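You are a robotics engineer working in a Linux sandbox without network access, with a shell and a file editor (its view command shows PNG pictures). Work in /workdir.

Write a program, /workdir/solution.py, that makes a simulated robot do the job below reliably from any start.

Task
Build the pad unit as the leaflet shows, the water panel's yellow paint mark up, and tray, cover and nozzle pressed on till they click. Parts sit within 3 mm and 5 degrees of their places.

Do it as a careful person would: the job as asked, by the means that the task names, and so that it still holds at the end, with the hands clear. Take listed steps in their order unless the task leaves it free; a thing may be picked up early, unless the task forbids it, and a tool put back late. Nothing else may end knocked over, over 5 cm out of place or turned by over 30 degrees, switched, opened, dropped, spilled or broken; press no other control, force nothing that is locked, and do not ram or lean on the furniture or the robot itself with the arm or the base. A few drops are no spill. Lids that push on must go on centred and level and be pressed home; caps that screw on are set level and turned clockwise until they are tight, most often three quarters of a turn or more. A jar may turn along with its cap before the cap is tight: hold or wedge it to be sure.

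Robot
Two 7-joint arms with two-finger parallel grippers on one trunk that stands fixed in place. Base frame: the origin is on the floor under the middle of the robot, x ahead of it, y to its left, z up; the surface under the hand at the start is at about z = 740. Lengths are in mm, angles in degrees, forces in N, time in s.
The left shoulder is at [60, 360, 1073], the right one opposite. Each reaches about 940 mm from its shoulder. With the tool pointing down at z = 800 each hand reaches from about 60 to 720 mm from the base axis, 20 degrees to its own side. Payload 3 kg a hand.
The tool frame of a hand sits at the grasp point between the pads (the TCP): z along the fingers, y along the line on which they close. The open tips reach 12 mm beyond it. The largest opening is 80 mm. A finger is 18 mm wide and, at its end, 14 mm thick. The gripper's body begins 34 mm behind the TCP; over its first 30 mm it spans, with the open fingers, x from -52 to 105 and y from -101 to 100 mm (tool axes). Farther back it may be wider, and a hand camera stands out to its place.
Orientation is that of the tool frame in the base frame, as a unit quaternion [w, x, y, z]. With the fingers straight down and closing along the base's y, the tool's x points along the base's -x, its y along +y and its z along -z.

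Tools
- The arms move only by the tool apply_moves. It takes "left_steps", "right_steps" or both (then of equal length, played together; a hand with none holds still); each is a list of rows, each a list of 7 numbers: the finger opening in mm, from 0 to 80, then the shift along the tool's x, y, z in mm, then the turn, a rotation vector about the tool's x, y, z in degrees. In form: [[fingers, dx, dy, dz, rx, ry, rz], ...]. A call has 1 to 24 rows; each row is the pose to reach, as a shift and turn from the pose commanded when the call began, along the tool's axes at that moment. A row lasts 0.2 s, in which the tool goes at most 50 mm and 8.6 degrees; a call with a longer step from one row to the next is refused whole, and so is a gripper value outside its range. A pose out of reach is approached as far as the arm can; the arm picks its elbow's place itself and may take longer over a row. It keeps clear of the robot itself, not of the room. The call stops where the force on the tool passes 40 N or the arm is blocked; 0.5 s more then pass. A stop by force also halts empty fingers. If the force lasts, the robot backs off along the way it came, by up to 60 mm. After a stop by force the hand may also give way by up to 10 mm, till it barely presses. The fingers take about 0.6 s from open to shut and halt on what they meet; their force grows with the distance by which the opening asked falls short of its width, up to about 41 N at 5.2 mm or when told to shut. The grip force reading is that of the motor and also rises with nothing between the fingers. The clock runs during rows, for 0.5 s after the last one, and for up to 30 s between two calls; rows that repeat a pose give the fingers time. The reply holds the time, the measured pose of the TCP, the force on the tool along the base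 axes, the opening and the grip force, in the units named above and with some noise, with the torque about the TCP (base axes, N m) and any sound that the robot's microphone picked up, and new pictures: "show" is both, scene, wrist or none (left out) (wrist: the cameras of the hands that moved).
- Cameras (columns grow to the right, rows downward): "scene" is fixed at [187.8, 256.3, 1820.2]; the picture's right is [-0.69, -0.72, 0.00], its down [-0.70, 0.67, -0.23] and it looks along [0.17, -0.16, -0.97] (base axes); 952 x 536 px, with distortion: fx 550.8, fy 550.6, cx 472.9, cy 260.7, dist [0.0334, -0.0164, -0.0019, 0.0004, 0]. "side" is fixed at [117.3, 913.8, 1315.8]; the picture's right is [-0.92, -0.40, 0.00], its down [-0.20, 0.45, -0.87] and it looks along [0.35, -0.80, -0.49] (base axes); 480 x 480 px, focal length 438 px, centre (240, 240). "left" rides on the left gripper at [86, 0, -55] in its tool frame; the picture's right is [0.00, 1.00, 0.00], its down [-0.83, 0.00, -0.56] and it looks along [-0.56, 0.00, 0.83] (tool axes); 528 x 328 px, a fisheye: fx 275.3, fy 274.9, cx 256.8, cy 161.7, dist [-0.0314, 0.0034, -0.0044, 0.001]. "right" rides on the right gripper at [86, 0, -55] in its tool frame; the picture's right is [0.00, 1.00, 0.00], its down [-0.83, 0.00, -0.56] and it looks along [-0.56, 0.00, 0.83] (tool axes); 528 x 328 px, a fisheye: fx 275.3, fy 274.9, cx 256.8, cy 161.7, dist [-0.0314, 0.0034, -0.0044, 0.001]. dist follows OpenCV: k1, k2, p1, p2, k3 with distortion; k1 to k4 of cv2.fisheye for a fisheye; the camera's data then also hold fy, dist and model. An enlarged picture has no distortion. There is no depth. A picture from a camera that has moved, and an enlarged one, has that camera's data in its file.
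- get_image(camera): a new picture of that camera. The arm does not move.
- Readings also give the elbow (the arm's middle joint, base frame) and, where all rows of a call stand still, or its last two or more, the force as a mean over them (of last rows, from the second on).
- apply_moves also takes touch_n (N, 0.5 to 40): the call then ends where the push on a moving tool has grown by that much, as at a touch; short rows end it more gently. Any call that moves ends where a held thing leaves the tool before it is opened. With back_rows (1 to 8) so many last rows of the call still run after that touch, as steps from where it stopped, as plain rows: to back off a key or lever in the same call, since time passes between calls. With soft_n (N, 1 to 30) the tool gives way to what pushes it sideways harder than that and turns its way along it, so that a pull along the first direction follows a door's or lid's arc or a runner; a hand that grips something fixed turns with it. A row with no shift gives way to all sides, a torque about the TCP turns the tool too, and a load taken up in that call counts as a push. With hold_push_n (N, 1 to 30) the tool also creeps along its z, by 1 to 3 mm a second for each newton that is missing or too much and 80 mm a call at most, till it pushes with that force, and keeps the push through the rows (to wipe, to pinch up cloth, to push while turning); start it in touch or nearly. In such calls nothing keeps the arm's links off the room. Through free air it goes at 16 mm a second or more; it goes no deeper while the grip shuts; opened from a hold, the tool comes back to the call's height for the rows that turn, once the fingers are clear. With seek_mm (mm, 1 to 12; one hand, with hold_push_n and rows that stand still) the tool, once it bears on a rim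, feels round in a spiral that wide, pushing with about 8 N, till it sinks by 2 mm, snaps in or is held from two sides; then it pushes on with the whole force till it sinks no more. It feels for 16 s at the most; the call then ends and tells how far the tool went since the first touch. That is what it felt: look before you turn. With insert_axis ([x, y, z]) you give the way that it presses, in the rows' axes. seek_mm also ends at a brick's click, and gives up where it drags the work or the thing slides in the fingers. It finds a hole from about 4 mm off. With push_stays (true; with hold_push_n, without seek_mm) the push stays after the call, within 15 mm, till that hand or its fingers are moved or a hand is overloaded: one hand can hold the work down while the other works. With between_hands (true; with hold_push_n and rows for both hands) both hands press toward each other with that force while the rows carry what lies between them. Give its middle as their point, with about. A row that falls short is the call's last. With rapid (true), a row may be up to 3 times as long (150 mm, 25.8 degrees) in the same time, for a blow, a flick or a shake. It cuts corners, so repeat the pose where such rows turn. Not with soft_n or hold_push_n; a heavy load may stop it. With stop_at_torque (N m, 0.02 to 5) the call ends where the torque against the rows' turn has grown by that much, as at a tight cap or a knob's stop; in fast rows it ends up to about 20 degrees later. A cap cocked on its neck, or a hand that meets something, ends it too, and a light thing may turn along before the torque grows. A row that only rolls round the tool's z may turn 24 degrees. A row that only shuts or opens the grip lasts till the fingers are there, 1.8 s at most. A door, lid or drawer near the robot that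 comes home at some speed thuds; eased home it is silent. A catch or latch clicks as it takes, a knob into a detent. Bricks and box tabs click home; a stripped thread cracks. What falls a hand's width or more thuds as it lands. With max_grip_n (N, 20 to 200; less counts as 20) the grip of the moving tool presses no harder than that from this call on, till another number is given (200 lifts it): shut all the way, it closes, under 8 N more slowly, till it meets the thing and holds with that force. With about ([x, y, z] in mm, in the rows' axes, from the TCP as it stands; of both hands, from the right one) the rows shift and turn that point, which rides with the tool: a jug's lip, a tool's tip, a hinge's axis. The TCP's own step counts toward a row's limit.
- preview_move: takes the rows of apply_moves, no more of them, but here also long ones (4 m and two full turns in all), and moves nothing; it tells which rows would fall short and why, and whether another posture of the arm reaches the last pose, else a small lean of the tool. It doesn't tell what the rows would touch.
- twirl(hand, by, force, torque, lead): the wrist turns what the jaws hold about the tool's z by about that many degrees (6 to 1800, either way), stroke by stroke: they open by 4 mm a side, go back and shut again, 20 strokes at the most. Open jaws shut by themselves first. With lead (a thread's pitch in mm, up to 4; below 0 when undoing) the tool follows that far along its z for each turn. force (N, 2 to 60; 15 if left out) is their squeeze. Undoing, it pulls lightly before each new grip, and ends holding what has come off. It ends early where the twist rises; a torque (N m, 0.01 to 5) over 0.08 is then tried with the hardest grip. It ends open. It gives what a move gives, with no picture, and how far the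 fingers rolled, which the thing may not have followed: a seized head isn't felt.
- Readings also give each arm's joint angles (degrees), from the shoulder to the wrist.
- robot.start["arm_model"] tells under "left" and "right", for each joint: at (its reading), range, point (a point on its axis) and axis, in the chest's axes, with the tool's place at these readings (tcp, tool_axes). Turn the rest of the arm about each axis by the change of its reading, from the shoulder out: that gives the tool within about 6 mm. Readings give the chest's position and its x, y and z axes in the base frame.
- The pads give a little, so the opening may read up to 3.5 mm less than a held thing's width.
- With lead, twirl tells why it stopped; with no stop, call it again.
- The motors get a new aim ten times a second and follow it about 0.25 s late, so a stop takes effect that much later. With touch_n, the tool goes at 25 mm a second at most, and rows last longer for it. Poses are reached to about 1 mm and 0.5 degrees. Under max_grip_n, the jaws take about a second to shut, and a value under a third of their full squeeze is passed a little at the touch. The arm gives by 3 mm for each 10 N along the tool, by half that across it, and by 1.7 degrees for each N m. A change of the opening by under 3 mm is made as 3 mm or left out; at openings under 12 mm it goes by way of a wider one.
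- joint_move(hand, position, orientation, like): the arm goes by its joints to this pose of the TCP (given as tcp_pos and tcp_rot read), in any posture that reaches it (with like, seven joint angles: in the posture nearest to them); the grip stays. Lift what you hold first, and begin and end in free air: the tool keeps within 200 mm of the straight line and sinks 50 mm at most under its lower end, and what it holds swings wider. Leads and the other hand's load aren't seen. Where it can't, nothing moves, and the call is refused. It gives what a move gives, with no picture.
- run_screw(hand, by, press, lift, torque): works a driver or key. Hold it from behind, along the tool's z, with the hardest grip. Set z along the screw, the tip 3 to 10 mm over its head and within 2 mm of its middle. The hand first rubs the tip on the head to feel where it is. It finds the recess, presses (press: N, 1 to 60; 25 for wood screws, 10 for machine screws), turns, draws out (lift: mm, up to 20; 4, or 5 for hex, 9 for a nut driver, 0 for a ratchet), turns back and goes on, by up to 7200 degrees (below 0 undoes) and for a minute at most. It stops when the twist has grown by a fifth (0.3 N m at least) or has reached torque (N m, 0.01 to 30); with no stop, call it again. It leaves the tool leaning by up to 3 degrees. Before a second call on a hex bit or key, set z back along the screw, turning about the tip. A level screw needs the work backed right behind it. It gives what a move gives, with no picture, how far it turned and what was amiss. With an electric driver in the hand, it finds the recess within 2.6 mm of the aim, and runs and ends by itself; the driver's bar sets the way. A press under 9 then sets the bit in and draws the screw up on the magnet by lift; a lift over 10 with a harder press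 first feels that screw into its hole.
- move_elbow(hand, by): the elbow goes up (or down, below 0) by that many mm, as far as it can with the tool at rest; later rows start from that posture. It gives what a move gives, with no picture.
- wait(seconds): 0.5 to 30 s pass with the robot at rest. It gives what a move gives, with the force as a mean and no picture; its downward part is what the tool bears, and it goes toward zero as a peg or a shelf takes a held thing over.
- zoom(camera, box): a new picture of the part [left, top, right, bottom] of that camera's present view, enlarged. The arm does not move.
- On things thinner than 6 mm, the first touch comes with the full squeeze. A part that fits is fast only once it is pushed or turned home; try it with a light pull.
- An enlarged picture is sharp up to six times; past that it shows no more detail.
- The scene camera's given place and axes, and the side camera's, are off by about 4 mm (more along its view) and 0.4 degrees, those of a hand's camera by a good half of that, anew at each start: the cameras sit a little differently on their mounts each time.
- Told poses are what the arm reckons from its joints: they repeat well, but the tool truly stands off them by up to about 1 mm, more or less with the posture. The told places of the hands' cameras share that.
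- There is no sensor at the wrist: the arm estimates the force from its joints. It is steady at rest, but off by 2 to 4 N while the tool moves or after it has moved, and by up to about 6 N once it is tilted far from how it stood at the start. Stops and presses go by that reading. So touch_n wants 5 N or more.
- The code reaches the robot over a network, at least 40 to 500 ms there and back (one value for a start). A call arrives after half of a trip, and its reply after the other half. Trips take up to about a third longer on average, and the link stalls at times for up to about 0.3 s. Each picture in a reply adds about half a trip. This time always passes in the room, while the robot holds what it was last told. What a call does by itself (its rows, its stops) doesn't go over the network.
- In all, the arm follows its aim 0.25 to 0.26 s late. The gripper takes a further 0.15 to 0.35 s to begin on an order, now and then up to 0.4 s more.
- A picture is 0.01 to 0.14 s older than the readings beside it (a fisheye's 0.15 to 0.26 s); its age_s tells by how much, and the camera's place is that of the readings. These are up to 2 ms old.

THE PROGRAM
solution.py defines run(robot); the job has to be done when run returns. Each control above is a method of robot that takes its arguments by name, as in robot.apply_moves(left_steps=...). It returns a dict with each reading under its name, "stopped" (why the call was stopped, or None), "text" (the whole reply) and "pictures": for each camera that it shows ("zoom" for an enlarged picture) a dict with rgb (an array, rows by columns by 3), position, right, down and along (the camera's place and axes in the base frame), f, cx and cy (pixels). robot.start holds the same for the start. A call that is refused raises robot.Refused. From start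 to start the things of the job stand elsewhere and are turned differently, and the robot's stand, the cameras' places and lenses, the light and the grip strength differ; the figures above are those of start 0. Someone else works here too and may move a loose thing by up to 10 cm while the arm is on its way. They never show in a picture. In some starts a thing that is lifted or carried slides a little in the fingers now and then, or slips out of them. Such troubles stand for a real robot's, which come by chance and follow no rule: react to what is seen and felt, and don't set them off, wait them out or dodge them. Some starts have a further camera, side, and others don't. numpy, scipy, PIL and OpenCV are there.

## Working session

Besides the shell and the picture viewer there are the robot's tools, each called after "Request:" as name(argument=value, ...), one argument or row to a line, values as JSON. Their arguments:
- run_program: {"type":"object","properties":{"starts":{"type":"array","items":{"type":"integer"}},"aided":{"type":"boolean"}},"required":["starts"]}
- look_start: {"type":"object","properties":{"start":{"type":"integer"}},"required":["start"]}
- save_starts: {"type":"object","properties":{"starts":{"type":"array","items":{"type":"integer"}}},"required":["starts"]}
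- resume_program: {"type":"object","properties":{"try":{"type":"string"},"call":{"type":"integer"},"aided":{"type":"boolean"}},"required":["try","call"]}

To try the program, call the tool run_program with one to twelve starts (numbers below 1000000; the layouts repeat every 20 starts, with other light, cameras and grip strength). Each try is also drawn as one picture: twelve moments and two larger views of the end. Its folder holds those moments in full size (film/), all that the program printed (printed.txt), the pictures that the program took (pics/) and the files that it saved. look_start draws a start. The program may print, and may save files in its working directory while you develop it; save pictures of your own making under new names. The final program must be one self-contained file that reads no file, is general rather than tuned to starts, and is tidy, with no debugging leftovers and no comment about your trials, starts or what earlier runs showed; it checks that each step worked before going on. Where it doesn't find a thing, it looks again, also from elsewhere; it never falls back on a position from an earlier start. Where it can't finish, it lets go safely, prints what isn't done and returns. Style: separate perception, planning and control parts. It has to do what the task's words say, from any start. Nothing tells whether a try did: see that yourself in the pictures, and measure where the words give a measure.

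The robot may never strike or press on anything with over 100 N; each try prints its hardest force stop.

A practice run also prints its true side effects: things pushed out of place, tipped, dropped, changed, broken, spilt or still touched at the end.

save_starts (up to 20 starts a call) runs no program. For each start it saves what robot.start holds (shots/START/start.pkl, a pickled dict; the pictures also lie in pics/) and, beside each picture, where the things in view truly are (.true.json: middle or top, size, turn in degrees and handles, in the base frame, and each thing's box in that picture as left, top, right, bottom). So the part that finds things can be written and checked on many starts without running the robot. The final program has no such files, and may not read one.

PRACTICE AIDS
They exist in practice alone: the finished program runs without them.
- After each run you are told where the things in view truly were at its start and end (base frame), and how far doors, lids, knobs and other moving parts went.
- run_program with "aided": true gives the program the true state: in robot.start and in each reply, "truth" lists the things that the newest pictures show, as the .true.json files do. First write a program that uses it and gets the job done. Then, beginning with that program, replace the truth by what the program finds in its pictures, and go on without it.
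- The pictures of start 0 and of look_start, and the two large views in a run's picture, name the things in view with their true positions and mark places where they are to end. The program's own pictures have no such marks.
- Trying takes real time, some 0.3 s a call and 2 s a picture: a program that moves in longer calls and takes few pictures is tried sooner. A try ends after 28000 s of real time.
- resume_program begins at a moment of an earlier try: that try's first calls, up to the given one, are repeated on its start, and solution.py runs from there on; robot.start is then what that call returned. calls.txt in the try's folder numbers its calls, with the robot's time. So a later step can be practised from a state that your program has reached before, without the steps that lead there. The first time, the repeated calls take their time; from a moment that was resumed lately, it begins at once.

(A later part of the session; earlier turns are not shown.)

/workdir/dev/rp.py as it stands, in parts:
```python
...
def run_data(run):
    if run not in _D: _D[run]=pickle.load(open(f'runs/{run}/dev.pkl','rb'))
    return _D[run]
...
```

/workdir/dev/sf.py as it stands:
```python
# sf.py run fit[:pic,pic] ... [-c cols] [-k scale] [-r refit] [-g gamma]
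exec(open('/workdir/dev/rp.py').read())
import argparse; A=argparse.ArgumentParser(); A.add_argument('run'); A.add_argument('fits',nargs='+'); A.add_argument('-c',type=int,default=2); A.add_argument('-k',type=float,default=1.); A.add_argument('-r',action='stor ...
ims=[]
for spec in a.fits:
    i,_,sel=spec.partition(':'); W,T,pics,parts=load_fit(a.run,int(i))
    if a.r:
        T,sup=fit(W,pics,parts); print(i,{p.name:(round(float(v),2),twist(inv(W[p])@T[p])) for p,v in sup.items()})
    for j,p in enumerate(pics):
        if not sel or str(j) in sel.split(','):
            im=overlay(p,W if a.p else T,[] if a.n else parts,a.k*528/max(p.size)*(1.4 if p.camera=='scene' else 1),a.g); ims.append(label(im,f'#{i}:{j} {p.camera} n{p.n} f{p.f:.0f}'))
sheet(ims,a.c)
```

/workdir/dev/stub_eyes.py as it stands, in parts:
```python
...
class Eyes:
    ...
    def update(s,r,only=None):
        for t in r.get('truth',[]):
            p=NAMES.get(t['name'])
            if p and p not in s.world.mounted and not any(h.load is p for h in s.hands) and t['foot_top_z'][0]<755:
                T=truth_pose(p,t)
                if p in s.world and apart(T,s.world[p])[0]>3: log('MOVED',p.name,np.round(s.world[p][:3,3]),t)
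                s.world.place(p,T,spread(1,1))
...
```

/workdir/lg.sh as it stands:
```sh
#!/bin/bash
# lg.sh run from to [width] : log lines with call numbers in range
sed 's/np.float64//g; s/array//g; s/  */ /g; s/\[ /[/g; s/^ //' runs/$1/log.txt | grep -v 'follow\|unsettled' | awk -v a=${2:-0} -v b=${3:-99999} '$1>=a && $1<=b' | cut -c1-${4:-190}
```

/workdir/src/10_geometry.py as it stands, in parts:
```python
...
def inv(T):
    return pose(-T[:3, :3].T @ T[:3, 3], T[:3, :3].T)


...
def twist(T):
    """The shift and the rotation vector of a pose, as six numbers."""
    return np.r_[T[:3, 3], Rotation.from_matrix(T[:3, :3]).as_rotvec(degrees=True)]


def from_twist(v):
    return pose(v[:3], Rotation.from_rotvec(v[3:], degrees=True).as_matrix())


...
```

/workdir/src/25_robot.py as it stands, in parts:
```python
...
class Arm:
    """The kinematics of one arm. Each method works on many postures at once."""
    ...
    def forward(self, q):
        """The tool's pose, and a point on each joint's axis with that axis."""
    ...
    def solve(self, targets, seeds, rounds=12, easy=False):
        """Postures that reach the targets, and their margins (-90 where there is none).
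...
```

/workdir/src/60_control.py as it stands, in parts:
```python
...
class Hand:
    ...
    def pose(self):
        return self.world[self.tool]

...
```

View /workdir/v/m.png

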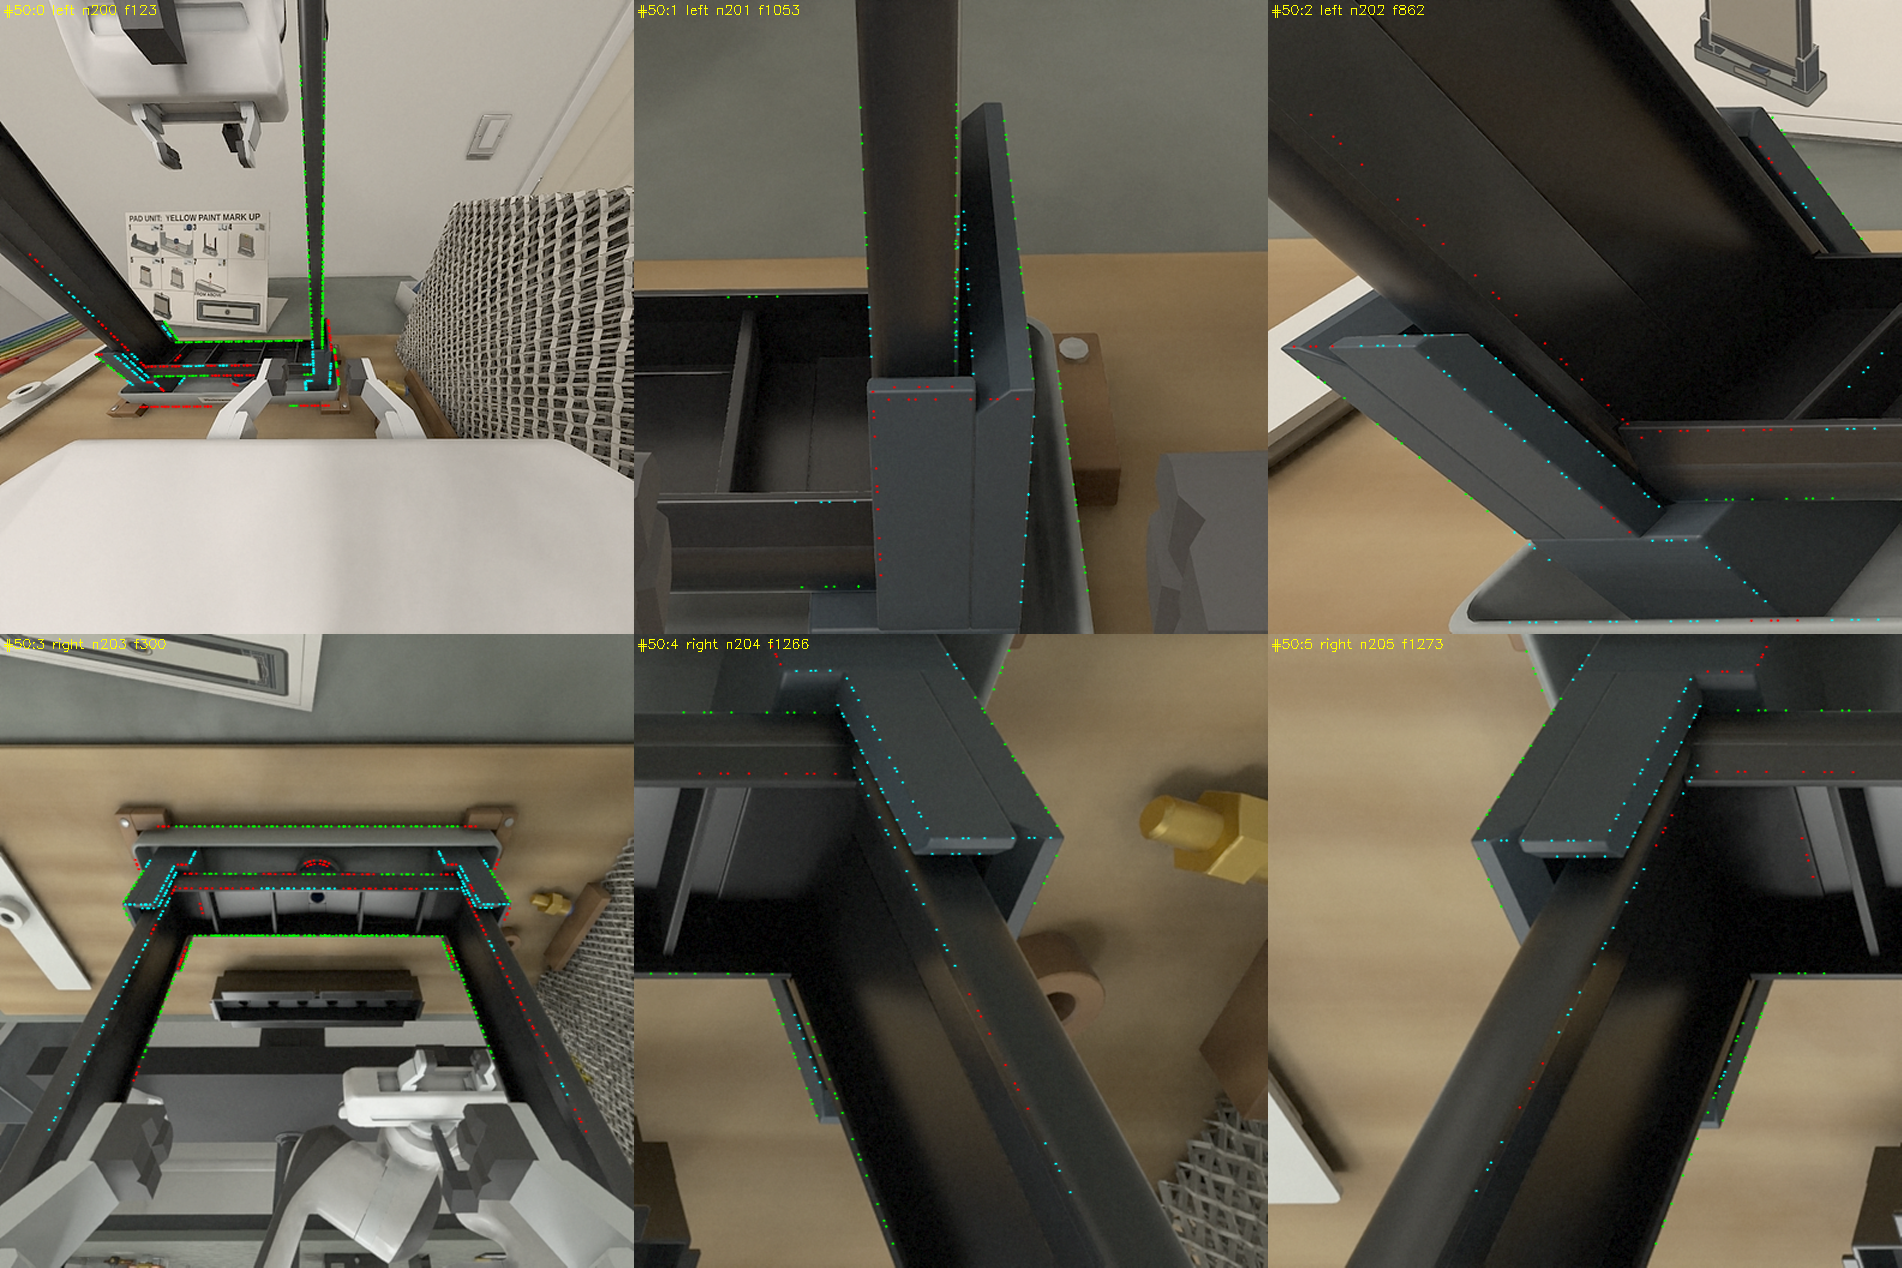

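```bash
cd /workdir && ./lg.sh 021_start20 76 320 170 | grep -v "track s\|ends"
```

```text
85 94 plan frame ('right', '5.9', ([-23., -128., 112., 127., 0., 127.]), 40.3, ([61., 43., 0., 82., 0., 55., -119.]), ([489., 85., 798.]))
90 103 #32 track r frame 0.72(0.78, 0.65, 19) d0.7/0.3 T-B[1.3 0.6 -0.6] y-90.0 t90
90 103 moved by 1.4
103 122 #33 track r frame 0.76(0.78, 0.74, 7) d4.6/0.2 T-B[-3.2 1.1 -0.2] y-90.0 t90
103 122 moved by 4.9
104 125 plan frame ('right', '5.6', ([-23., -128., 112., 127., 0., 127.]), 40.3, ([61., 44., 0., 81., 0., 55., -119.]), ([489., 85., 798.]))
108 129 #34 track r frame 0.53(0.75, 0.31, 20) d5.3/0.2 T-B[2. 0.6 -0.3] y-90.0 t90
108 129 moved by 5.7
121 148 #35 track r frame 0.77(0.8, 0.73, 7) d4.2/0.1 T-B[6.3 0.9 -0.1] y-90.0 t90
121 148 moved by 4.3
122 150 plan frame ('right', '6.4', ([-23., -128., 112., 127., 0., 127.]), 40.3, ([62., 43., 0., 83., 0., 54., -118.]), ([489., 85., 798.]))
126 154 #36 track r frame 0.68(0.74, 0.61, 19) d4.8/0.3 T-B[1.4 0.8 -0.2] y-90.0 t90
126 154 moved by 5.1
139 173 #37 track r frame 0.85(0.85, 0.86, 7) d5.5/0.3 T-B[-3.9 1.3 0.1] y-90.0 t90
139 173 moved by 6.1
140 176 plan frame ('right', '5.5', ([-23., -128., 112., 127., 0., 127.]), 40.3, ([61., 44., 0., 82., 0., 55., -119.]), ([489., 85., 798.]))
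144 179 #38 track r frame 0.55(0.75, 0.34, 20) d6.2/0.3 T-B[2.2 0.5 -0. ] y-90.0 t90
144 179 moved by 6.8
157 198 #39 track r frame 0.62(0.68, 0.56, 7) d4.7/0.2 T-B[6.8 0.8 -0.1] y-90.0 t90
157 198 moved by 4.9
158 201 plan frame ('right', '6.5', ([-23., -128., 112., 127., 0., 127.]), 40.3, ([62., 43., 0., 83., 0., 54., -118.]), ([489., 85., 798.]))
162 205 #40 track r frame 0.68(0.73, 0.62, 19) d4.4/0.0 T-B[2.4 0.7 0.1] y-90.0 t90
162 205 moved by 4.5
175 223 #41 track r frame 0.86(0.86, 0.87, 7) d4.9/0.2 T-B[-2.4 0.8 0.5] y-90.0 t90
175 223 moved by 5.3
176 226 plan frame ('right', '5.6', ([-23., -128., 112., 127., 0., 127.]), 40.3, ([61., 44., 0., 82., 0., 54., -119.]), ([489., 85., 798.]))
180 230 #42 track r frame 0.53(0.72, 0.34, 20) d4.9/0.2 T-B[2.4 0.6 0.3] y-90.0 t90
180 230 moved by 5.3
193 248 #43 track r frame 0.67(0.72, 0.62, 7) d4.3/0.2 T-B[6.6 0.8 0.1] y-90.0 t90
193 248 moved by 4.4
194 251 TROUBLE the frame could not be picked up
204 260 plan frame ('right', '5.9', ([-23., -128., 112., 127., 0., 127.]), 40.3, ([61., 43., 0., 82., 1., 54., -119.]), ([489., 85., 798.]))
209 270 #49 track r frame 0.68(0.75, 0.61, 19) d1.0/0.3 T-B[1.7 0.3 0.2] y-90.0 t90
209 270 moved by 1.3
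222 289 #50 track r frame 0.82(0.81, 0.82, 7) d5.6/0.2 T-B[-3.8 0.7 0.6] y-90.0 t90
222 289 moved by 6.1
223 292 plan frame ('right', '5.6', ([-23., -128., 112., 127., 0., 127.]), 40.3, ([61., 44., 0., 81., 0., 55., -119.]), ([489., 85., 798.]))
227 296 #51 track r frame 0.52(0.73, 0.3, 20) d6.1/0.2 T-B[2.2 0.3 0.5] y-90.0 t90
227 296 moved by 6.5
240 315 #52 track r frame 0.74(0.75, 0.73, 7) d3.4/0.2 T-B[5.5 0.5 0.1] y-90.0 t90
240 315 moved by 3.5
245 323 grip right frame 12.2 36.5 [0.6 -0.3 0. ]
249 328 #53 track r frame 0.89(0.89, 0.89, 7) d1.8/0.7 T-B[6.3 0.9 1.2] y-90.0 t90
255 337 #54 track r frame 0.87(0.87, 0.87, 8) d2.3/1.2 T-B[1.1 0.6 3.2] y-89.0 t1; base 0.00 d0.0/0.0 T-B[1.3 -0.2 -0.3] y-90.0 t0
255 337 #55 track r frame 0.87(0.87, 0.87, 8) d2.3/1.2 T-B[1.1 0.6 3.2] y-89.0 t1
255 337 views left 12 [([-52, 296, 42], 9.6, 11.7), ([-66, 374, 53], 10.6, 12.5), ([246, 0, 293], 11.3, 12.8)]
263 344 #56 track lllr frame 0.74(0.77, 0.71, 32) d1.8/0.4 T-B[0.8 1.7 1.2] y-89.0 t1; base 0.76(0.78, 0.74, 53) d1.3/0.0 T-B[1.2 -1.5 -0.2] y-90.0 t0
263 344 > frame off [-0.8 -2.2 94.1 -0.6 0.5 0.7] doubt [0.27 0.76 0.32] ('slid', ([-0.7, 0.2, 0.3, 0.4, -1. , -0.1]))
273 354 #57 track lllr frame 0.60(0.69, 0.52, 31) d3.2/0.5 T-B[0.9 1.1 4.6] y-90.0 t1; base 0.68(0.75, 0.61, 36) d0.1/0.0 T-B[1.1 -1.5 -0.2] y-90.0 t0
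273 354 > frame off [0.8 0.5 60.7 -0.1 -0.7 0.4] doubt [0.23 0.7 0.47] ('slid', ([-3.7, 0.2, 0.8, 0.6, -0.5, -0.1]))
283 362 #58 track lllr frame 0.57(0.67, 0.47, 30) d0.6/0.5 T-B[0.3 1.6 5.7] y-90.0 t0; base 0.65(0.73, 0.58, 38) d0.2/0.0 T-B[1. -1.3 -0.2] y-90.0 t0
283 362 > frame off [-0.2 -0.1 63.6 -0.2 0.3 -0.1] doubt [0.24 0.67 0.44] ('slid', ([-4.1, 0.3, 0.6, 0.2, -0.8, -0.2]))
297 377 #59 track lllr frame 0.64(0.71, 0.57, 32) d2.4/0.8 T-B[-0.9 1.5 5.8] y-90.0 t1; base 0.75(0.77, 0.73, 35) d0.8/0.1 T-B[0.3 -0.8 -0.2] y-90.0 t0
297 377 > frame off [1. 0.6 45.5 0.7 -0.4 0.1] doubt [0.25 0.71 0.59] ('slid', ([-4.6, 0.5, 1.4, 0.3, -0.4, 0.5]))
302 386 down True [2.5 -1.5 26. ] False [-4.6 -10. 4.7]
307 387 #60 track lllr frame 0.43(0.54, 0.32, 26) d4.7/0.7 T-B[-0.5 -0.3 10. ] y-90.0 t5; base 0.65(0.73, 0.56, 35) d1.6/0.1 T-B[-0.2 -0.4 4.8] y-90.0 t2
307 387 > frame off [1.8 -2.4 30.4 2.3 -0.7 0.1] doubt [0.25 0.84 0.89] ('slid', ([-1.2, 1. , 1.9, 0.7, -0.2, 1. ]))
316 394 #61 track lllrrr frame 0.38(0.45, 0.31, 48) d2.1/1.6 T-B[0.7 -5.6 -0.7] y-90.0 t7; base 0.69(0.73, 0.64, 55) d1.4/0.1 T-B[1. -0.7 -0.3] y-90.0 t0
316 394 #62 track lllrrr base 0.69(0.73, 0.65, 56) d1.3/0.1 T-B[0.9 -0.7 -0.3] y-90.0 t0
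316 394 #63 track lllrrr frame 0.59(0.67, 0.51, 46) d6.3/5.0 T-B[0.2 -0.5 3.6] y-90.0 t7; base 0.72(0.75, 0.69, 56) d0.1/0.0 T-B[0.8 -0.7 -0.3] y-90.0 t0
316 394 > FINAL False frame off [0. 1.7 25.5 6.7 1.5 -0.6] doubt [0.17 0.2 0.39]
```

```bash
cd /workdir && export OMP_NUM_THREADS=1 && python dev/sf.py 021_start20 59 60 -c 4 -k 0.93
```

```text
(no output)
```

View /workdir/v/m.png

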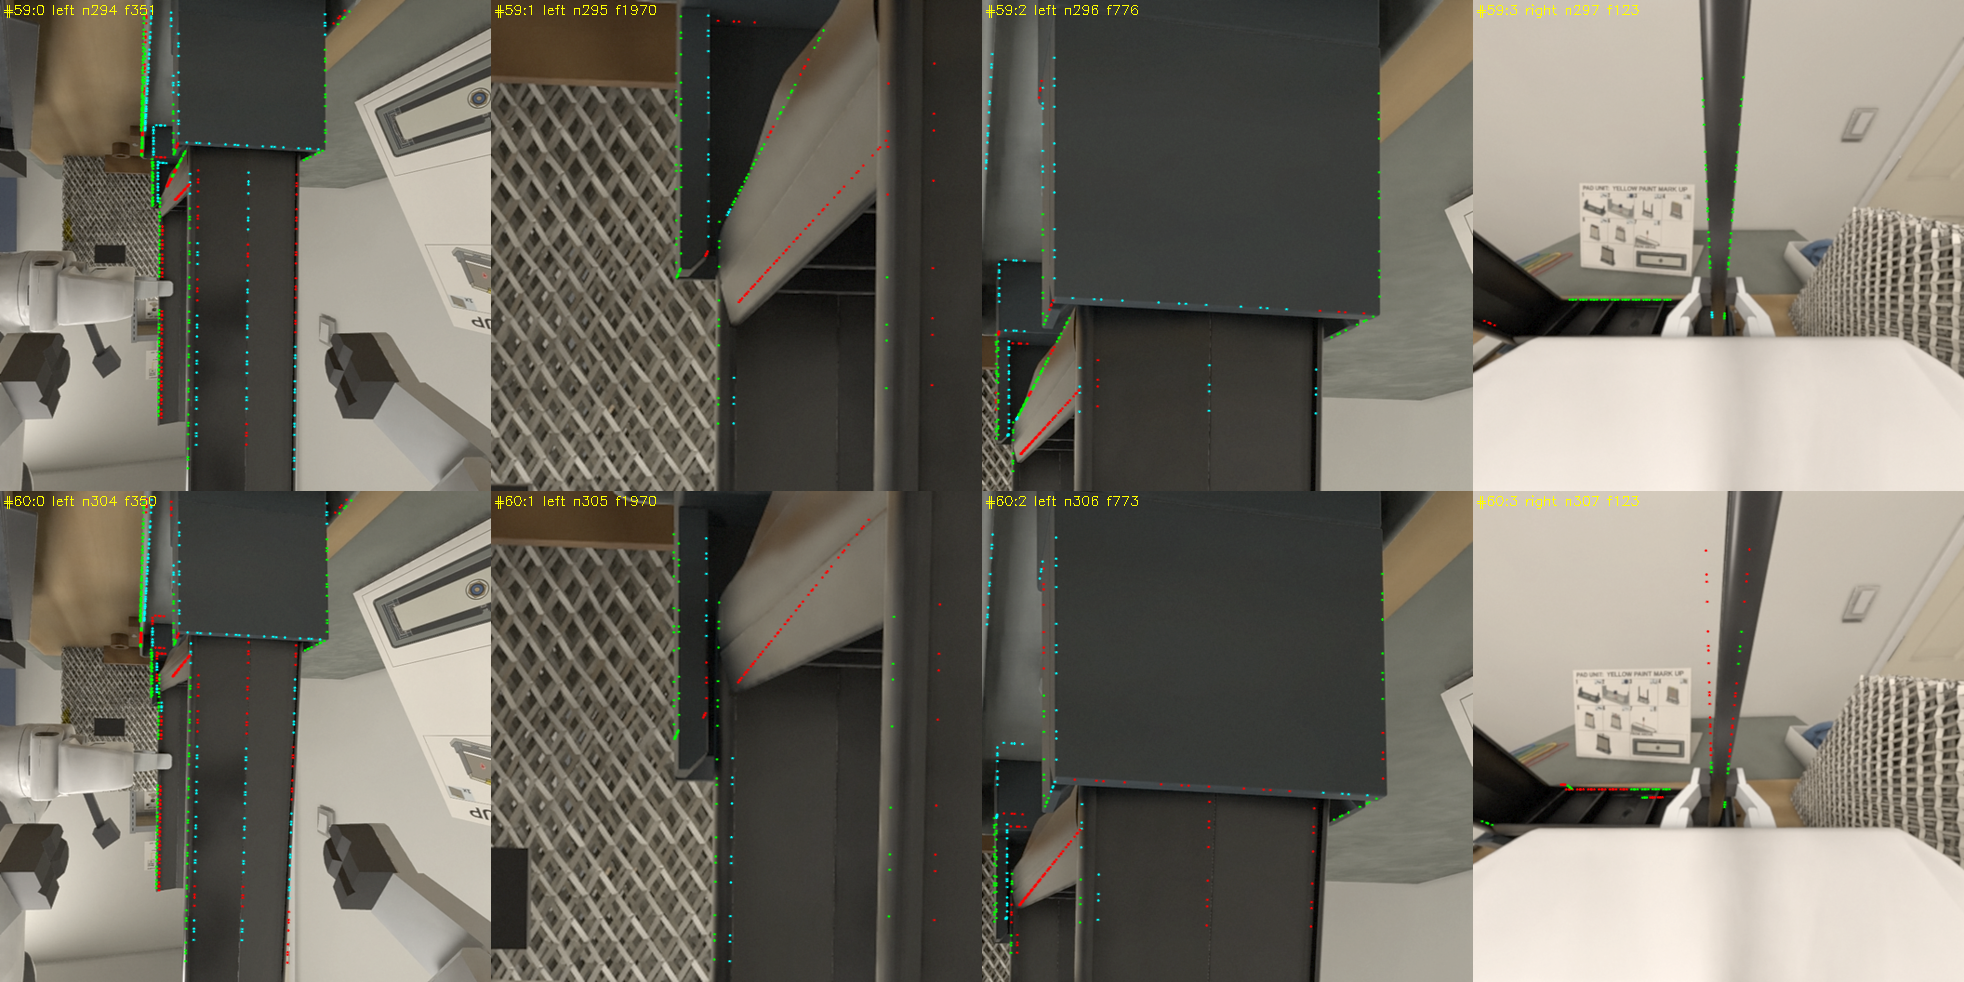

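```bash
cd /workdir && ./lg.sh 021_start24 0 30 150; ./lg.sh 021_start24 368 475 170 | grep -v "ends"; ./lg.sh 021_start24 646 730 170
```

```text
7 10 #0 track l pads 0.74(0.72, 0.77, 4) d0.0/0.0
8 10 #1 track r pads 0.74(0.72, 0.77, 4) d0.0/0.0
10 10 #2 identify s base 0.81(0.81, 0.81, 37) d13.0/0.5
12 10 #3 identify s frame 0.75(0.75, 0.74, 37) d4.0/0.4 T-B[-16.5 9.5 -1.1] y-90.0 t90
13 10 #4 identify s panel 0.82(0.83, 0.82, 11) d14.8/2.6 T-B[-20.6 4. -0.5] y-28.0 t90
13 10 distinction 0.018
13 10 #5 identify s panel 0.82(0.82, 0.81, 11) d14.9/2.7 T-B[-20.7 3.8 -0.5] y-28.0 t90
13 10 distinction 0.281
13 10 ends panel 0.265 0.265
14 10 #6 identify s cover 0.90(0.91, 0.89, 18) d4.4/0.4 T-B[-15.6 9.1 -0.5] y0.0 t0
15 10 #7 identify s tray 0.78(0.79, 0.78, 36) d7.4/0.7 T-B[-18.1 6.7 -0.3] y97.0 t0
15 10 distinction 0.036
15 10 #8 identify s tray 0.81(0.81, 0.81, 37) d7.4/0.7 T-B[-18. 6.6 -0.3] y97.0 t0
15 10 distinction 0.270
15 10 ends tray 0.234 0.234
16 10 #9 identify s strainer 0.82(0.82, 0.82, 7) d2.3/2.6 T-B[-17.9 5.3 -0. ] y52.0 t0
17 10 #10 identify s nozzle 0.36(0.5, 0.22, 15) d7.8/0.2 T-B[-124.9 -563.8 -0. ] y87.0 t90
17 10 distinction 0.007
17 10 #11 identify s nozzle 0.46(0.53, 0.39, 15) d3.2/8.4 T-B[-133.6 -558.2 -0. ] y87.0 t90
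17 10 distinction 0.003
18 10 #12 identify s nozzle 0.40(0.46, 0.34, 14) d2.5/3.9 T-B[-15.7 6.6 -0. ] y87.0 t90
18 10 distinction 0.162
18 10 #13 identify s nozzle 0.87(0.87, 0.87, 10) d2.6/6.9 T-B[-17.6 6.5 0. ] y87.0 t90
18 10 distinction 0.076
20 10 #14 track lr base 0.57(0.6, 0.55, 28) d20.2/0.4; strainer 0.58(0.58, 0.58, 1) d21.4/0.6 T-B[1.7 -3.2 0.7] y52.0 t0; frame 0.70(0.72, 0.69, 30) d
20 10 #15 track lr base 0.57(0.6, 0.55, 28) d20.1/0.4; strainer 0.58(0.58, 0.58, 1) d21.4/0.6 T-B[1.7 -3.2 0.7] y52.0 t0; frame 0.70(0.72, 0.69, 30) d
21 10 #16 track s frame 0.75(0.76, 0.75, 37) d0.6/0.2 T-B[1.2 -0.9 -2.5] y-90.0 t90
22 10 #17 track s panel 0.80(0.81, 0.79, 11) d1.6/0.5 T-B[-0.6 -6.9 0.7] y-28.0 t90
22 10 ends panel 0.269 0.533
23 10 #18 track s cover 0.89(0.91, 0.88, 18) d0.1/0.0 T-B[1.7 -1.1 -2.3] y0.0 t0
24 10 #19 track s tray 0.83(0.83, 0.82, 38) d0.3/0.3 T-B[0.5 -2.8 -0.8] y97.0 t0
24 10 ends tray 0.195 0.429
25 10 #20 track s strainer 0.81(0.81, 0.81, 7) d0.1/0.1 T-B[1.8 -3.2 0.7] y52.0 t0
26 10 #21 track s nozzle 0.87(0.87, 0.87, 10) d0.1/0.0 T-B[0.9 -2.4 -0.2] y87.0 t90
26 10 plan strainer None
26 10 aside strainer ('left', '12.3', ([-16., -4., 23., 93., 133., -16.]), 11, ([59., 54., 0., 75., 9., 32., -21.]), ([358., -347., 750.]))
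368 430 #70 track llrrr panel 0.76(0.76, 0.75, 16) d4.0/0.8 T-B[-0.4 1.4 0.9] y-90.0 t0; frame 0.47(0.65, 0.29, 33) d3.3/0.7 T-B[0.1 -1.3 2.1] y-90.0 t0; base 0.56(0.57, 
368 430 > FINAL False panel off [-0.5 -5.6 0.7 -1.5 -0.4 -0.3] doubt [4.7 1.37 2.43]
376 444 #71 track s cover 0.90(0.91, 0.89, 18) d3.8/0.5 T-B[2. 0.7 -1.5] y0.0 t0
377 444 #72 track s tray 0.77(0.78, 0.75, 38) d0.9/0.4 T-B[0.3 -1.3 -2.6] y97.0 t0
378 444 #73 track s nozzle 0.00 d0.0/0.0 T-B[1.5 -2. -0.8] y88.0 t90
380 444 #74 identify s nozzle 0.36(0.48, 0.23, 15) d9.3/1.4 T-B[-114.3 -568. -0. ] y88.0 t90
380 444 distinction 0.582
380 444 #75 identify s nozzle 0.43(0.51, 0.35, 14) d5.6/7.0 T-B[-117.9 -565.1 -0. ] y88.0 t90
380 444 distinction 0.004
381 444 #76 identify s nozzle 0.54(0.55, 0.52, 9) d3.6/8.5 T-B[79.5 -337.5 0. ] y88.0 t90
381 444 distinction 0.004
381 444 #77 identify s nozzle 0.49(0.52, 0.46, 10) d5.4/7.8 T-B[82.3 -337.6 -0. ] y88.0 t90
381 444 distinction 0.127
381 444 plan tray ('left', '5.5', ([0., 20., 1., 127., 127., 0.]), 80, ([27., 30., 33., 112., -24., 44., -188.]), ([539., -117., 1088.]))
387 454 #78 track l tray 0.76(0.8, 0.72, 24) d1.7/0.2 T-B[-0.5 0.2 -2.4] y97.0 t0
387 454 moved by 1.7
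393 464 TROUBLE the fingers met something on the way to a part
400 475 #79 track s cover 0.88(0.9, 0.86, 17) d0.2/0.0 T-B[2. 0.8 -1.3] y0.0 t0
401 475 #80 track s tray 0.22(0.29, 0.16, 37) d4.1/0.5 T-B[-22.1 -51.6 -2.4] y96.0 t0
402 475 #81 track s nozzle 0.49(0.5, 0.48, 10) d0.1/0.1 T-B[82.3 -337.6 0. ] y88.0 t90
404 475 #82 identify s tray 0.78(0.79, 0.78, 36) d6.2/3.7 T-B[1. -0.4 -0.3] y96.0 t0
404 475 distinction 0.035
404 475 #83 identify s tray 0.80(0.8, 0.81, 38) d6.2/3.7 T-B[1. -0.4 -0.3] y96.0 t0
404 475 distinction 0.182
404 475 plan tray ('left', '5.4', ([0., 20., 1., 127., 127., 0.]), 80, ([36., 35., 30., 104., -23., 47., -187.]), ([539., -117., 1088.]))
410 486 #84 track l tray 0.82(0.84, 0.79, 24) d1.9/0.0 T-B[-0.3 0.9 -0.7] y96.0 t0
410 486 moved by 1.9
422 504 #85 track l tray 0.79(0.79, 0.78, 18) d0.4/0.1 T-B[-0.5 1.3 -0.8] y96.0 t0
422 504 moved by 0.5
427 512 grip left tray 70.2 33.1 [0. 0. -0.3]
428 513 TEXT ['stopped in row 4 (left hand): the held thing left the tool; the commanded pose is now the measured one']
428 513 TROUBLE the tray slipped out of the left hand
436 526 #86 track s cover 0.88(0.9, 0.86, 17) d0.2/0.0 T-B[2. 0.9 -1.2] y0.0 t0
437 526 #87 track s tray 0.76(0.79, 0.73, 37) d4.6/1.3 T-B[-3. -2.9 -10.4] y96.0 t0
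438 526 #88 track s nozzle 0.44(0.45, 0.44, 11) d0.1/0.1 T-B[82.3 -337.5 -0.1] y88.0 t90
438 526 plan tray ('left', '5.4', ([0., 20., 1., 127., 127., 0.]), 80, ([35., 35., 31., 102., -23., 50., -187.]), ([539., -117., 1088.]))
444 535 #89 track l tray 0.37(0.49, 0.26, 24) d2.7/0.3 T-B[-1.5 -1.6 -8.5] y96.0 t0
446 535 #90 identify l tray 0.74(0.78, 0.71, 23) d13.7/1.4 T-B[-0.6 -0.3 -0.3] y96.0 t0
446 535 distinction 0.412
446 535 #91 identify l tray 0.71(0.76, 0.66, 24) d14.5/1.4 T-B[-0.6 0.4 -0.4] y96.0 t0
446 535 distinction 0.015
446 535 moved by 13.2
446 535 plan tray ('left', '5.4', ([0., 20., 1., 127., 127., 0.]), 80, ([36., 35., 29., 103., -22., 48., -188.]), ([539., -117., 1088.]))
449 539 #92 track l tray 0.79(0.82, 0.77, 24) d0.5/0.2 T-B[-0.8 0.2 -0.4] y96.0 t0
449 539 moved by 0.8
461 555 #93 track l tray 0.78(0.79, 0.77, 18) d0.7/0.1 T-B[-0.7 0.9 -0.5] y96.0 t0
461 555 moved by 0.8
466 562 grip left tray 70.2 33.6 [0.9 0.9 0.6]
468 566 TEXT ['stopped in row 8 (left hand): the held thing left the tool; the commanded pose is now the measured one']
468 566 TROUBLE the tray slipped out of the left hand
652 788 #123 track s nozzle 0.08(0.16, 0.01, 16) d1.1/1.1 T-B[81.4 -337.6 -0.2] y88.0 t90
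654 788 #124 identify s nozzle 0.44(0.5, 0.38, 15) d9.7/3.9 T-B[-118. -568. 0.] y88.0 t90
654 788 distinction 0.082
654 788 #125 identify s nozzle 0.42(0.5, 0.33, 14) d5.3/4.4 T-B[-117.9 -564.5 -0. ] y88.0 t90
654 788 distinction 0.005
654 788 plan nozzle ('left', '6.8', ([3., 0., 22., -0., -90., -0.]), 30.5, ([-8., 17., -0., 135., 0., 28., -5.]), ([540., -115., 1113.]))
658 794 #126 track l nozzle 0.26(0.39, 0.14, 14) d5.0/2.3 T-B[-116.6 -573.1 -0. ] y88.0 t90
660 794 #127 identify l nozzle 0.43(0.5, 0.36, 15) d4.5/7.2 T-B[-105. -569.9 0. ] y88.0 t90
660 794 distinction 0.588
660 794 #128 identify l nozzle 0.42(0.57, 0.26, 12) d4.1/12.8 T-B[-108.8 -570.1 -0.2] y88.0 t90
660 794 distinction 0.004
660 794 moved by 15.8
660 794 plan nozzle ('left', '6.8', ([3., 0., 22., -0., -90., -0.]), 30.5, ([-9., 16., -0., 137., 0., 27., -16.]), ([540., -115., 1113.]))
663 797 #129 track l nozzle 0.40(0.44, 0.36, 14) d2.9/0.3 T-B[-105.9 -572.6 -0.1] y88.0 t90
663 797 moved by 3.0
676 815 #130 track l nozzle 0.62(0.67, 0.58, 10) d6.5/0.1 T-B[-103. -566.9 -0.4] y88.0 t90
676 815 moved by 6.5
677 818 plan nozzle ('left', '6.7', ([3., 0., 22., -0., -90., -0.]), 30.5, ([-9., 15., -0., 137., -0., 27., -16.]), ([540., -115., 1113.]))
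681 822 #131 track l nozzle 0.33(0.41, 0.24, 14) d3.2/1.8 T-B[-104.4 -564.2 -0.6] y88.0 t90
683 822 #132 identify l nozzle 0.46(0.51, 0.41, 14) d5.9/5.3 T-B[-102.9 -572.8 -0. ] y88.0 t90
683 822 distinction 0.593
683 822 #133 identify l nozzle 0.39(0.54, 0.24, 14) d2.3/22.9 T-B[-105.2 -572.7 -0.1] y88.0 t90
683 822 distinction 0.004
683 822 moved by 6.7
696 841 #134 track l nozzle 0.63(0.66, 0.6, 7) d7.5/2.5 T-B[-102.4 -565.6 0. ] y88.0 t90
696 841 moved by 8.2
697 844 plan nozzle ('left', '6.8', ([3., 0., 22., -0., -90., -0.]), 30.5, ([-9., 15., -0., 138., 0., 27., -16.]), ([540., -115., 1113.]))
701 848 #135 track l nozzle 0.42(0.49, 0.35, 14) d7.7/2.0 T-B[-103. -573.1 -0. ] y88.0 t90
701 848 moved by 8.3
701 848 plan nozzle ('left', '6.8', ([3., 0., 22., -0., -90., -0.]), 30.5, ([-9., 15., -0., 137., -0., 27., -15.]), ([540., -115., 1113.]))
704 850 #136 track l nozzle 0.37(0.47, 0.27, 14) d2.1/0.1 T-B[-105.2 -573.1 0. ] y88.0 t90
706 850 #137 identify l nozzle 0.43(0.51, 0.35, 14) d6.0/12.6 T-B[-106.8 -572.5 0.1] y88.0 t90
706 850 distinction 0.502
706 850 #138 identify l nozzle 0.30(0.45, 0.15, 12) d5.6/3.7 T-B[-103.8 -573. 0.1] y88.0 t90
706 850 distinction 0.006
706 850 moved by 10.3
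706 850 plan nozzle ('left', '6.8', ([3., 0., 22., -0., -90., -0.]), 30.5, ([-9., 16., -0., 137., 0., 27., 4.]), ([540., -115., 1113.]))
709 853 #139 track l nozzle 0.43(0.49, 0.36, 14) d3.7/2.1 T-B[-109.9 -570. 0.1] y88.0 t90
709 853 moved by 4.8
722 871 #140 track l nozzle 0.46(0.48, 0.44, 11) d3.6/1.2 T-B[-113.3 -569.1 -0.2] y88.0 t90
722 871 moved by 3.8
727 878 TEXT ['stops so far: 1, the hardest at 40 N', 'stopped in row 2 (left hand): the force on the tool passed its limit at 40 N (the readings are from after the stop)
727 878 TROUBLE the left hand was stopped: stopped in row 2 (left hand): the force on the tool passed its limit at 40 N (the readings are from after the stop); the comman
728 880 TEXT ['stops so far: 1, the hardest at 40 N']
729 881 TEXT ['stops so far: 1, the hardest at 40 N']
730 883 TEXT ['stops so far: 1, the hardest at 40 N']
```

View /workdir/runs/021_start24/film.png

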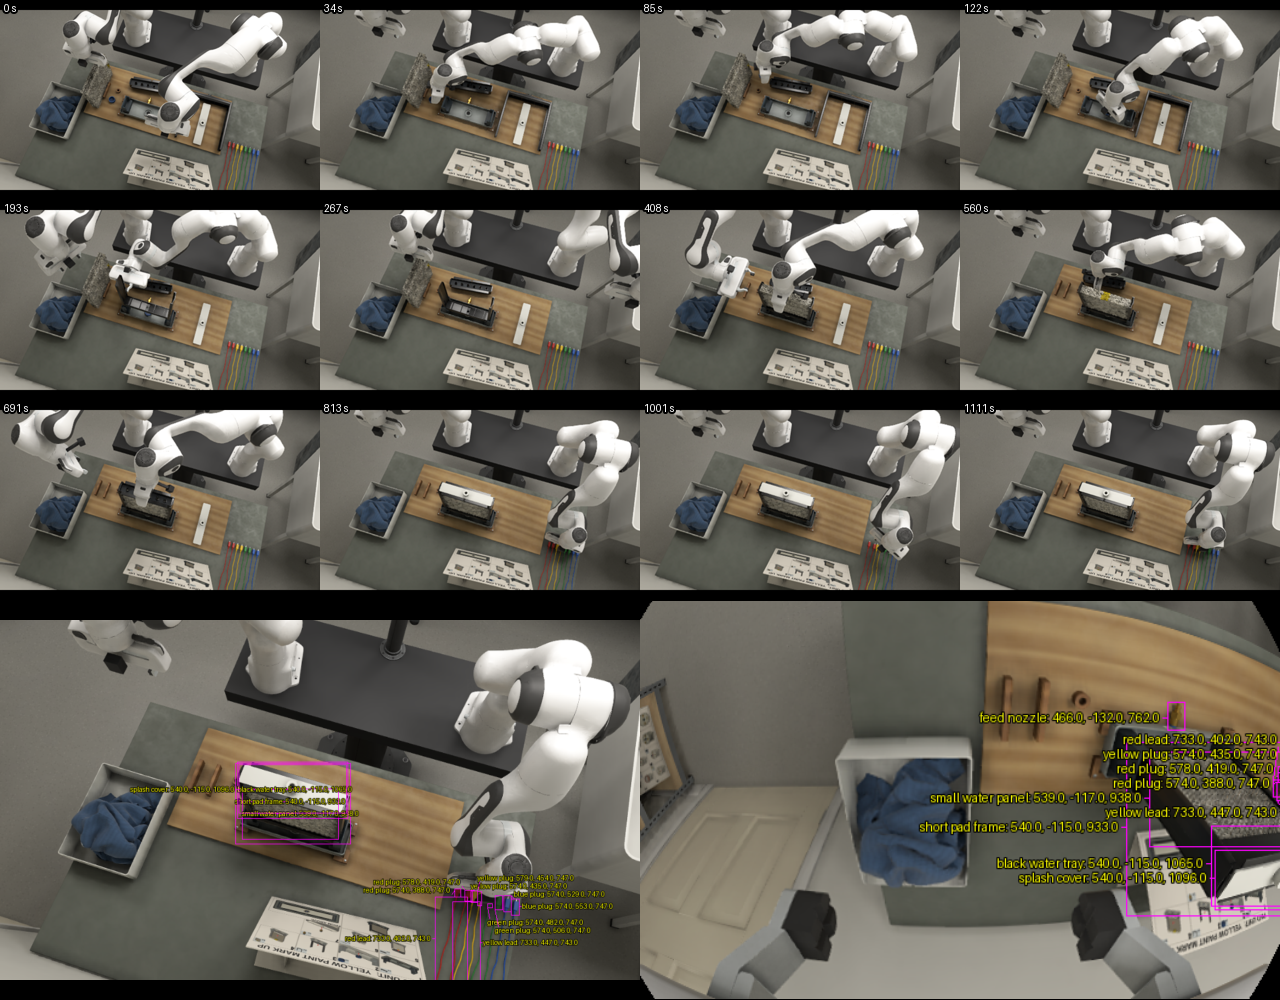

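```bash
cd /workdir && export OMP_NUM_THREADS=1 && cat > /tmp/a.py <<'E'
exec(open('/workdir/dev/rp.py').read())
D=run_data('021_start27'); R=dict(D['start'])
def P(r,h):
    w,x,y,z=r[h+'_tcp_rot']; return pose(r[h+'_tcp_pos'],Rotation.from_quat([x,y,z,w]).as_matrix())
arms={h:Arm(D['start'],h) for h in('left','right')}
cmd={h:P(R,h) for h in arms}
for n,name,args,r in D['calls']:
    h=args.get('hand') or ('left' if 'left_steps' in args else 'right')
    if name=='joint_move':
        w,x,y,z=args['orientation']; cmd[h]=pose(args['position'],Rotation.from_quat([x,y,z,w]).as_matrix()); d=None
    else:
        d=np.array(args[h+'_steps'][-1][1:]); cmd[h]=cmd[h]@from_twist(d)
        if r['stopped']: cmd[h]=P(r,h)
    if 150<n<192 or 400<n<432 or 128<n<146:
        e=twist(inv(cmd[h])@P(r,h)); m=twist(inv(P(R,h))@P(r,h))
        q=np.array(r[h+'_joint angles'])[None]; qc=arms[h].solve((arms[h].forward(q)[0][0]@inv(from_twist(e)))[None],q)[0]
        print(n,h[0],'T' if 'touch_n' in args else ' ','cmd',d if d is not None else 'J','meas',m if np.abs(m).max()<20 else '','lag',e)
    R.update(r)
E
python /tmp/a.py | sed 's/  */ /g; s/\[ /[/g'
```

```text
129 l cmd [0.53 1.36 35.53 -0.31 -0.01 0.09] meas lag [0.22 -0.26 -0.38 -0.06 0.05 -0.12]
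130 l cmd [-0.49 0.35 -0.17 0.15 -0.01 0.09] meas [-0.1 0.5 -0.4 0. 0. 0. ] lag [0.61 -0.11 -0.6 -0.21 0.06 -0.2 ]
131 l cmd [-0.38 -0.16 0.22 0.15 -0.01 0.09] meas [-1.2 -0.41 0.1 0. 0. 0. ] lag [-0.21 -0.35 -0.72 -0.36 0.08 -0.29]
132 l cmd [0.82 0.25 0.12 0.15 -0.01 0.09] meas [1. 0.4 0.9 0.46 -0.12 0.34] lag [-0.02 -0.21 0.06 -0.04 -0.02 -0.03]
133 l cmd [-0.19 -0.15 -0.78 -0.31 0.1 -0.26] meas [-0.01 0.1 -0.8 0. -0. 0.11] lag [0.16 0.05 0.03 0.27 -0.12 0.34]
134 l T cmd [-0.11 -0.01 45.02 -0.31 0.1 -0.37] meas lag [-0.27 -0.35 -0.59 0.01 -0.11 0.14]
135 l cmd [0.34 0.17 0.61 0.26 -0.01 0.2 ] meas [0.1 0.39 1.1 0.34 0.23 0. ] lag [-0.5 -0.13 -0.1 0.09 0.13 -0.06]
136 l cmd [0.23 -0.22 -0.49 -0.08 -0.24 0.2 ] meas [0.5 0. -0.5 -0.34 -0.23 0.46] lag [-0.24 0.1 -0.1 -0.18 0.15 0.2 ]
137 l cmd [-0.27 -0.23 0.01 0.26 -0.01 -0.26] meas [-0.1 -0.4 -0.1 0.46 -0.11 -0.35] lag [-0.07 -0.08 -0.21 0.02 0.05 0.11]
138 l cmd [-0.17 0.17 0.11 -0.19 0.1 0.09] meas [-0. 0.1 0. 0. 0. 0. ] lag [0.1 -0.15 -0.32 0.21 -0.05 0.02]
141 l cmd [-2.09 -0.25 0.08 -0.17 0.07 0.2 ] meas [-2.2 -0.31 0.22 0. 0. 0. ] lag [-0.01 -0.21 -0.19 0.38 -0.12 -0.18]
142 l cmd [0.11 0.06 -0.14 -0.17 0.07 0.2 ] meas [0.2 0. -0.2 -0.57 0.23 0.35] lag [0.08 -0.26 -0.25 -0.03 0.04 -0.04]
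143 l cmd [-0.09 0.06 0.06 0.41 -0.16 -0.14] meas [-0.3 0.3 0.2 0.69 -0.12 0.11] lag [-0.12 -0.02 -0.11 0.26 0.09 0.22]
144 l cmd [0.2 -0.24 -0.14 -0.28 -0.05 -0.26] meas [0.1 -0.1 -0.1 -0.46 -0.23 -0.69] lag [-0.23 0.12 -0.08 0.08 -0.09 -0.21]
145 l cmd [0 0 0 0 0 0] meas [0. -0.1 0.1 0. -0. 0.11] lag [-0.23 0.02 0.02 0.08 -0.09 -0.1 ]
151 l cmd J meas lag [0.52 -0.07 -0.62 -0.3 0.12 0.14]
152 l cmd J meas lag [0.44 -0.04 -0.22 -0.06 -0.23 0.13]
153 l cmd J meas lag [-0.66 -0.04 -0.29 0.02 -0.07 0.21]
156 r cmd J meas lag [0.95 0.08 -0.37 0.06 0.25 0.09]
157 r cmd J meas lag [-0.08 -0.03 0.81 -0.03 -0. -0.11]
158 r cmd J meas lag [-0.66 0.36 0.08 -0.11 0.08 0.01]
159 r cmd J meas lag [-0.11 0.06 -0.16 -0.1 0.2 0.13]
165 l T cmd [-29.1 1.4 0.46 0.43 1.18 0.24] meas lag [0.35 0.42 0.03 0.08 -0.11 -0.03]
166 l cmd [-0.4 -0.64 0. 0.02 0.04 0.16] meas [-0.5 -0.8 0. 0.08 -0. 0.08] lag [0.25 0.26 0.03 0.13 -0.15 -0.11]
172 l cmd [-0.46 0.1 -0.53 -0.35 -0.11 0.14] meas [-0.71 -0.4 -0.99 -0.57 -0.16 0.25] lag [-0. -0.23 -0.44 -0.08 -0.21 0. ]
173 l cmd [0.36 0.47 0.37 0.29 0.05 -0.19] meas [0.22 0.69 0.7 0.49 0.16 -0. ] lag [-0.15 -0. -0.11 0.11 -0.1 0.19]
174 l cmd [0.15 -0.22 -0.32 -0.19 -0.1 -0.19] meas [0.7 -0.31 -0.11 -0.49 0. -0.48] lag [0.39 -0.09 0.1 -0.18 0.01 -0.11]
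175 l cmd [-0.53 0.08 -0.21 0.29 -0.11 0.3 ] meas [-1.1 0.6 0.21 0.49 -0.16 0.32] lag [-0.17 0.44 0.52 0.01 -0.05 -0.08]
176 l T cmd [-19.43 -0.35 -0.19 -0.19 0.06 -0.02] meas [-19.41 -0.94 -0.28 -0.24 0. 0.08] lag [-0.15 -0.12 0.41 -0.04 -0.11 0.02]
177 l cmd [0.01 0.56 0.13 0.05 0.06 -0.11] meas [0.81 0.89 -0.31 0.16 0.16 -0.16] lag [0.65 0.21 -0.03 0.07 -0. -0.03]
178 l cmd [-0.8 -0.33 0.44 -0.11 -0.1 0.06] meas [-1. -0.19 0.31 0.08 -0.16 0.08] lag [0.45 0.35 -0.16 0.27 -0.06 -0.01]
179 l cmd [0.2 -0.14 0.13 -0.19 0.06 -0.02] meas [0.2 -0.2 -0. -0.49 0.16 0. ] lag [0.45 0.29 -0.3 -0.03 0.05 0.02]
180 l cmd [0.01 0.05 0.14 0.29 -0.11 -0.03] meas [-0.1 0. 0. 0. 0. 0. ] lag [0.34 0.23 -0.44 -0.32 0.15 0.04]
186 l cmd [0.1 0.24 -0.57 0.35 -0.05 -0.07] meas [-0.4 0.1 0. 0.49 0.16 -0. ] lag [-0.16 0.1 0.13 -0.18 0.37 0.11]
187 l cmd [0.51 0.14 -0.55 -0.3 -0.21 -0.07] meas [1.1 0.19 -0.51 0.16 -0.32 -0.16] lag [0.43 0.15 0.16 0.28 0.25 0.01]
188 l cmd [-0.58 -0.05 -0.04 -0.46 0.11 0.1 ] meas [-0.2 -0.8 0.3 -0.57 -0.16 -0.08] lag [0.8 -0.61 0.51 0.17 -0.02 -0.16]
189 l cmd [-0.37 0.74 -0.34 0.11 0.27 0.18] meas [-1. 1.21 -0.48 0. 0.32 0.16] lag [0.17 -0.13 0.37 0.07 0.04 -0.17]
190 l T cmd [-47.39 -0.1 0.54 0.1 -0.05 0.01] meas lag [1.76 0.13 0.25 -0.03 0.09 -0.19]
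191 l T cmd [-3.48 -0.19 0.28 0.1 -0.05 0.02] meas [0. 0.3 0. 0.08 -0. 0.08] lag [0. 0. 0. 0. 0. 0.]
401 r T cmd [1.41 -1.86 28.22 0.31 0.07 0.73] meas lag [0.34 0.49 -0.21 -0.14 0.07 -0.24]
402 r cmd [0.17 -0.14 -0.09 0.31 0.07 0.24] meas [-0.01 -0.3 -0.2 0.49 0.16 0.32] lag [0.16 0.32 -0.32 0.05 0.15 -0.16]
403 r cmd [0.18 0.18 0.11 -0.18 -0.08 -0.08] meas [0. 0. 0.1 0. 0. 0. ] lag [-0.01 0.14 -0.33 0.23 0.24 -0.08]
404 r cmd [0.18 0.18 0.01 -0.18 -0.08 -0.08] meas [0.91 0.29 0.29 -0.57 -0.24 0. ] lag [0.72 0.24 -0.05 -0.16 0.08 0.01]
405 r cmd [-0.73 -0.1 -0.26 0.39 0.16 -0.09] meas [-1.02 -0.38 -0.89 0.57 0.24 -0. ] lag [0.43 -0.04 -0.68 0.03 0.16 0.09]
412 r cmd [0.2 -0.07 0.82 0.16 0.17 -0.05] meas [0.01 -0.1 0.9 0. 0. 0. ] lag [0.24 -0.06 -0.6 -0.13 -0. 0.15]
413 r cmd [0.19 0.03 -0.08 0.16 0.17 -0.05] meas [-0.1 0.1 0.3 0.33 0.16 -0. ] lag [-0.05 0.01 -0.22 0.03 -0.01 0.2 ]
414 r cmd [0.28 -0.06 -0.38 -0.16 0.01 -0.05] meas [1.2 0.37 -0.71 0. 0. 0. ] lag [0.87 0.46 -0.55 0.2 -0.02 0.25]
415 r cmd [-0.92 -0.44 0.33 -0.16 0.01 -0.05] meas [-1.1 -0.28 0.21 0. 0. 0. ] lag [0.69 0.61 -0.67 0.36 -0.03 0.31]
416 r T cmd [0.29 0.01 20.13 -0.16 0.01 -0.05] meas lag [0.19 -0.15 -0.59 0.12 0.05 0.04]
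417 r cmd [0.46 0.67 -0.03 0.24 -0.08 0.27] meas [0.71 0.89 0.5 0. 0. 0.49] lag [0.45 0.07 -0.07 -0.12 0.13 0.25]
418 r cmd [-0.25 -0.21 -0.52 0.24 -0.08 -0.22] meas [0.09 -0.2 -1.1 -0. -0. -0.49] lag [0.79 0.07 -0.65 -0.36 0.2 -0.01]
419 r cmd [-0.36 -0.01 0.59 0.24 -0.08 0.27] meas [-0.3 0. 0.8 0.73 -0.41 0.32] lag [0.85 0.08 -0.44 0.13 -0.13 0.04]
420 r cmd [-0.06 0.02 -0.2 -0.49 0.33 -0.05] meas [-0.1 -0.1 -0.2 -0.32 0.49 -0.08] lag [0.81 -0.04 -0.43 0.29 0.02 0.01]
426 r T cmd [0.46 0.43 38.11 -0.01 0. 0.02] meas lag [0. 0. 0. 0. 0. 0.]
431 r T cmd [-0.03 0.03 25. 0. 0. 0. ] meas [-0.41 -0.69 2. 0.72 -0.74 -0.08] lag [0. 0. 0. 0. 0. 0.]
```

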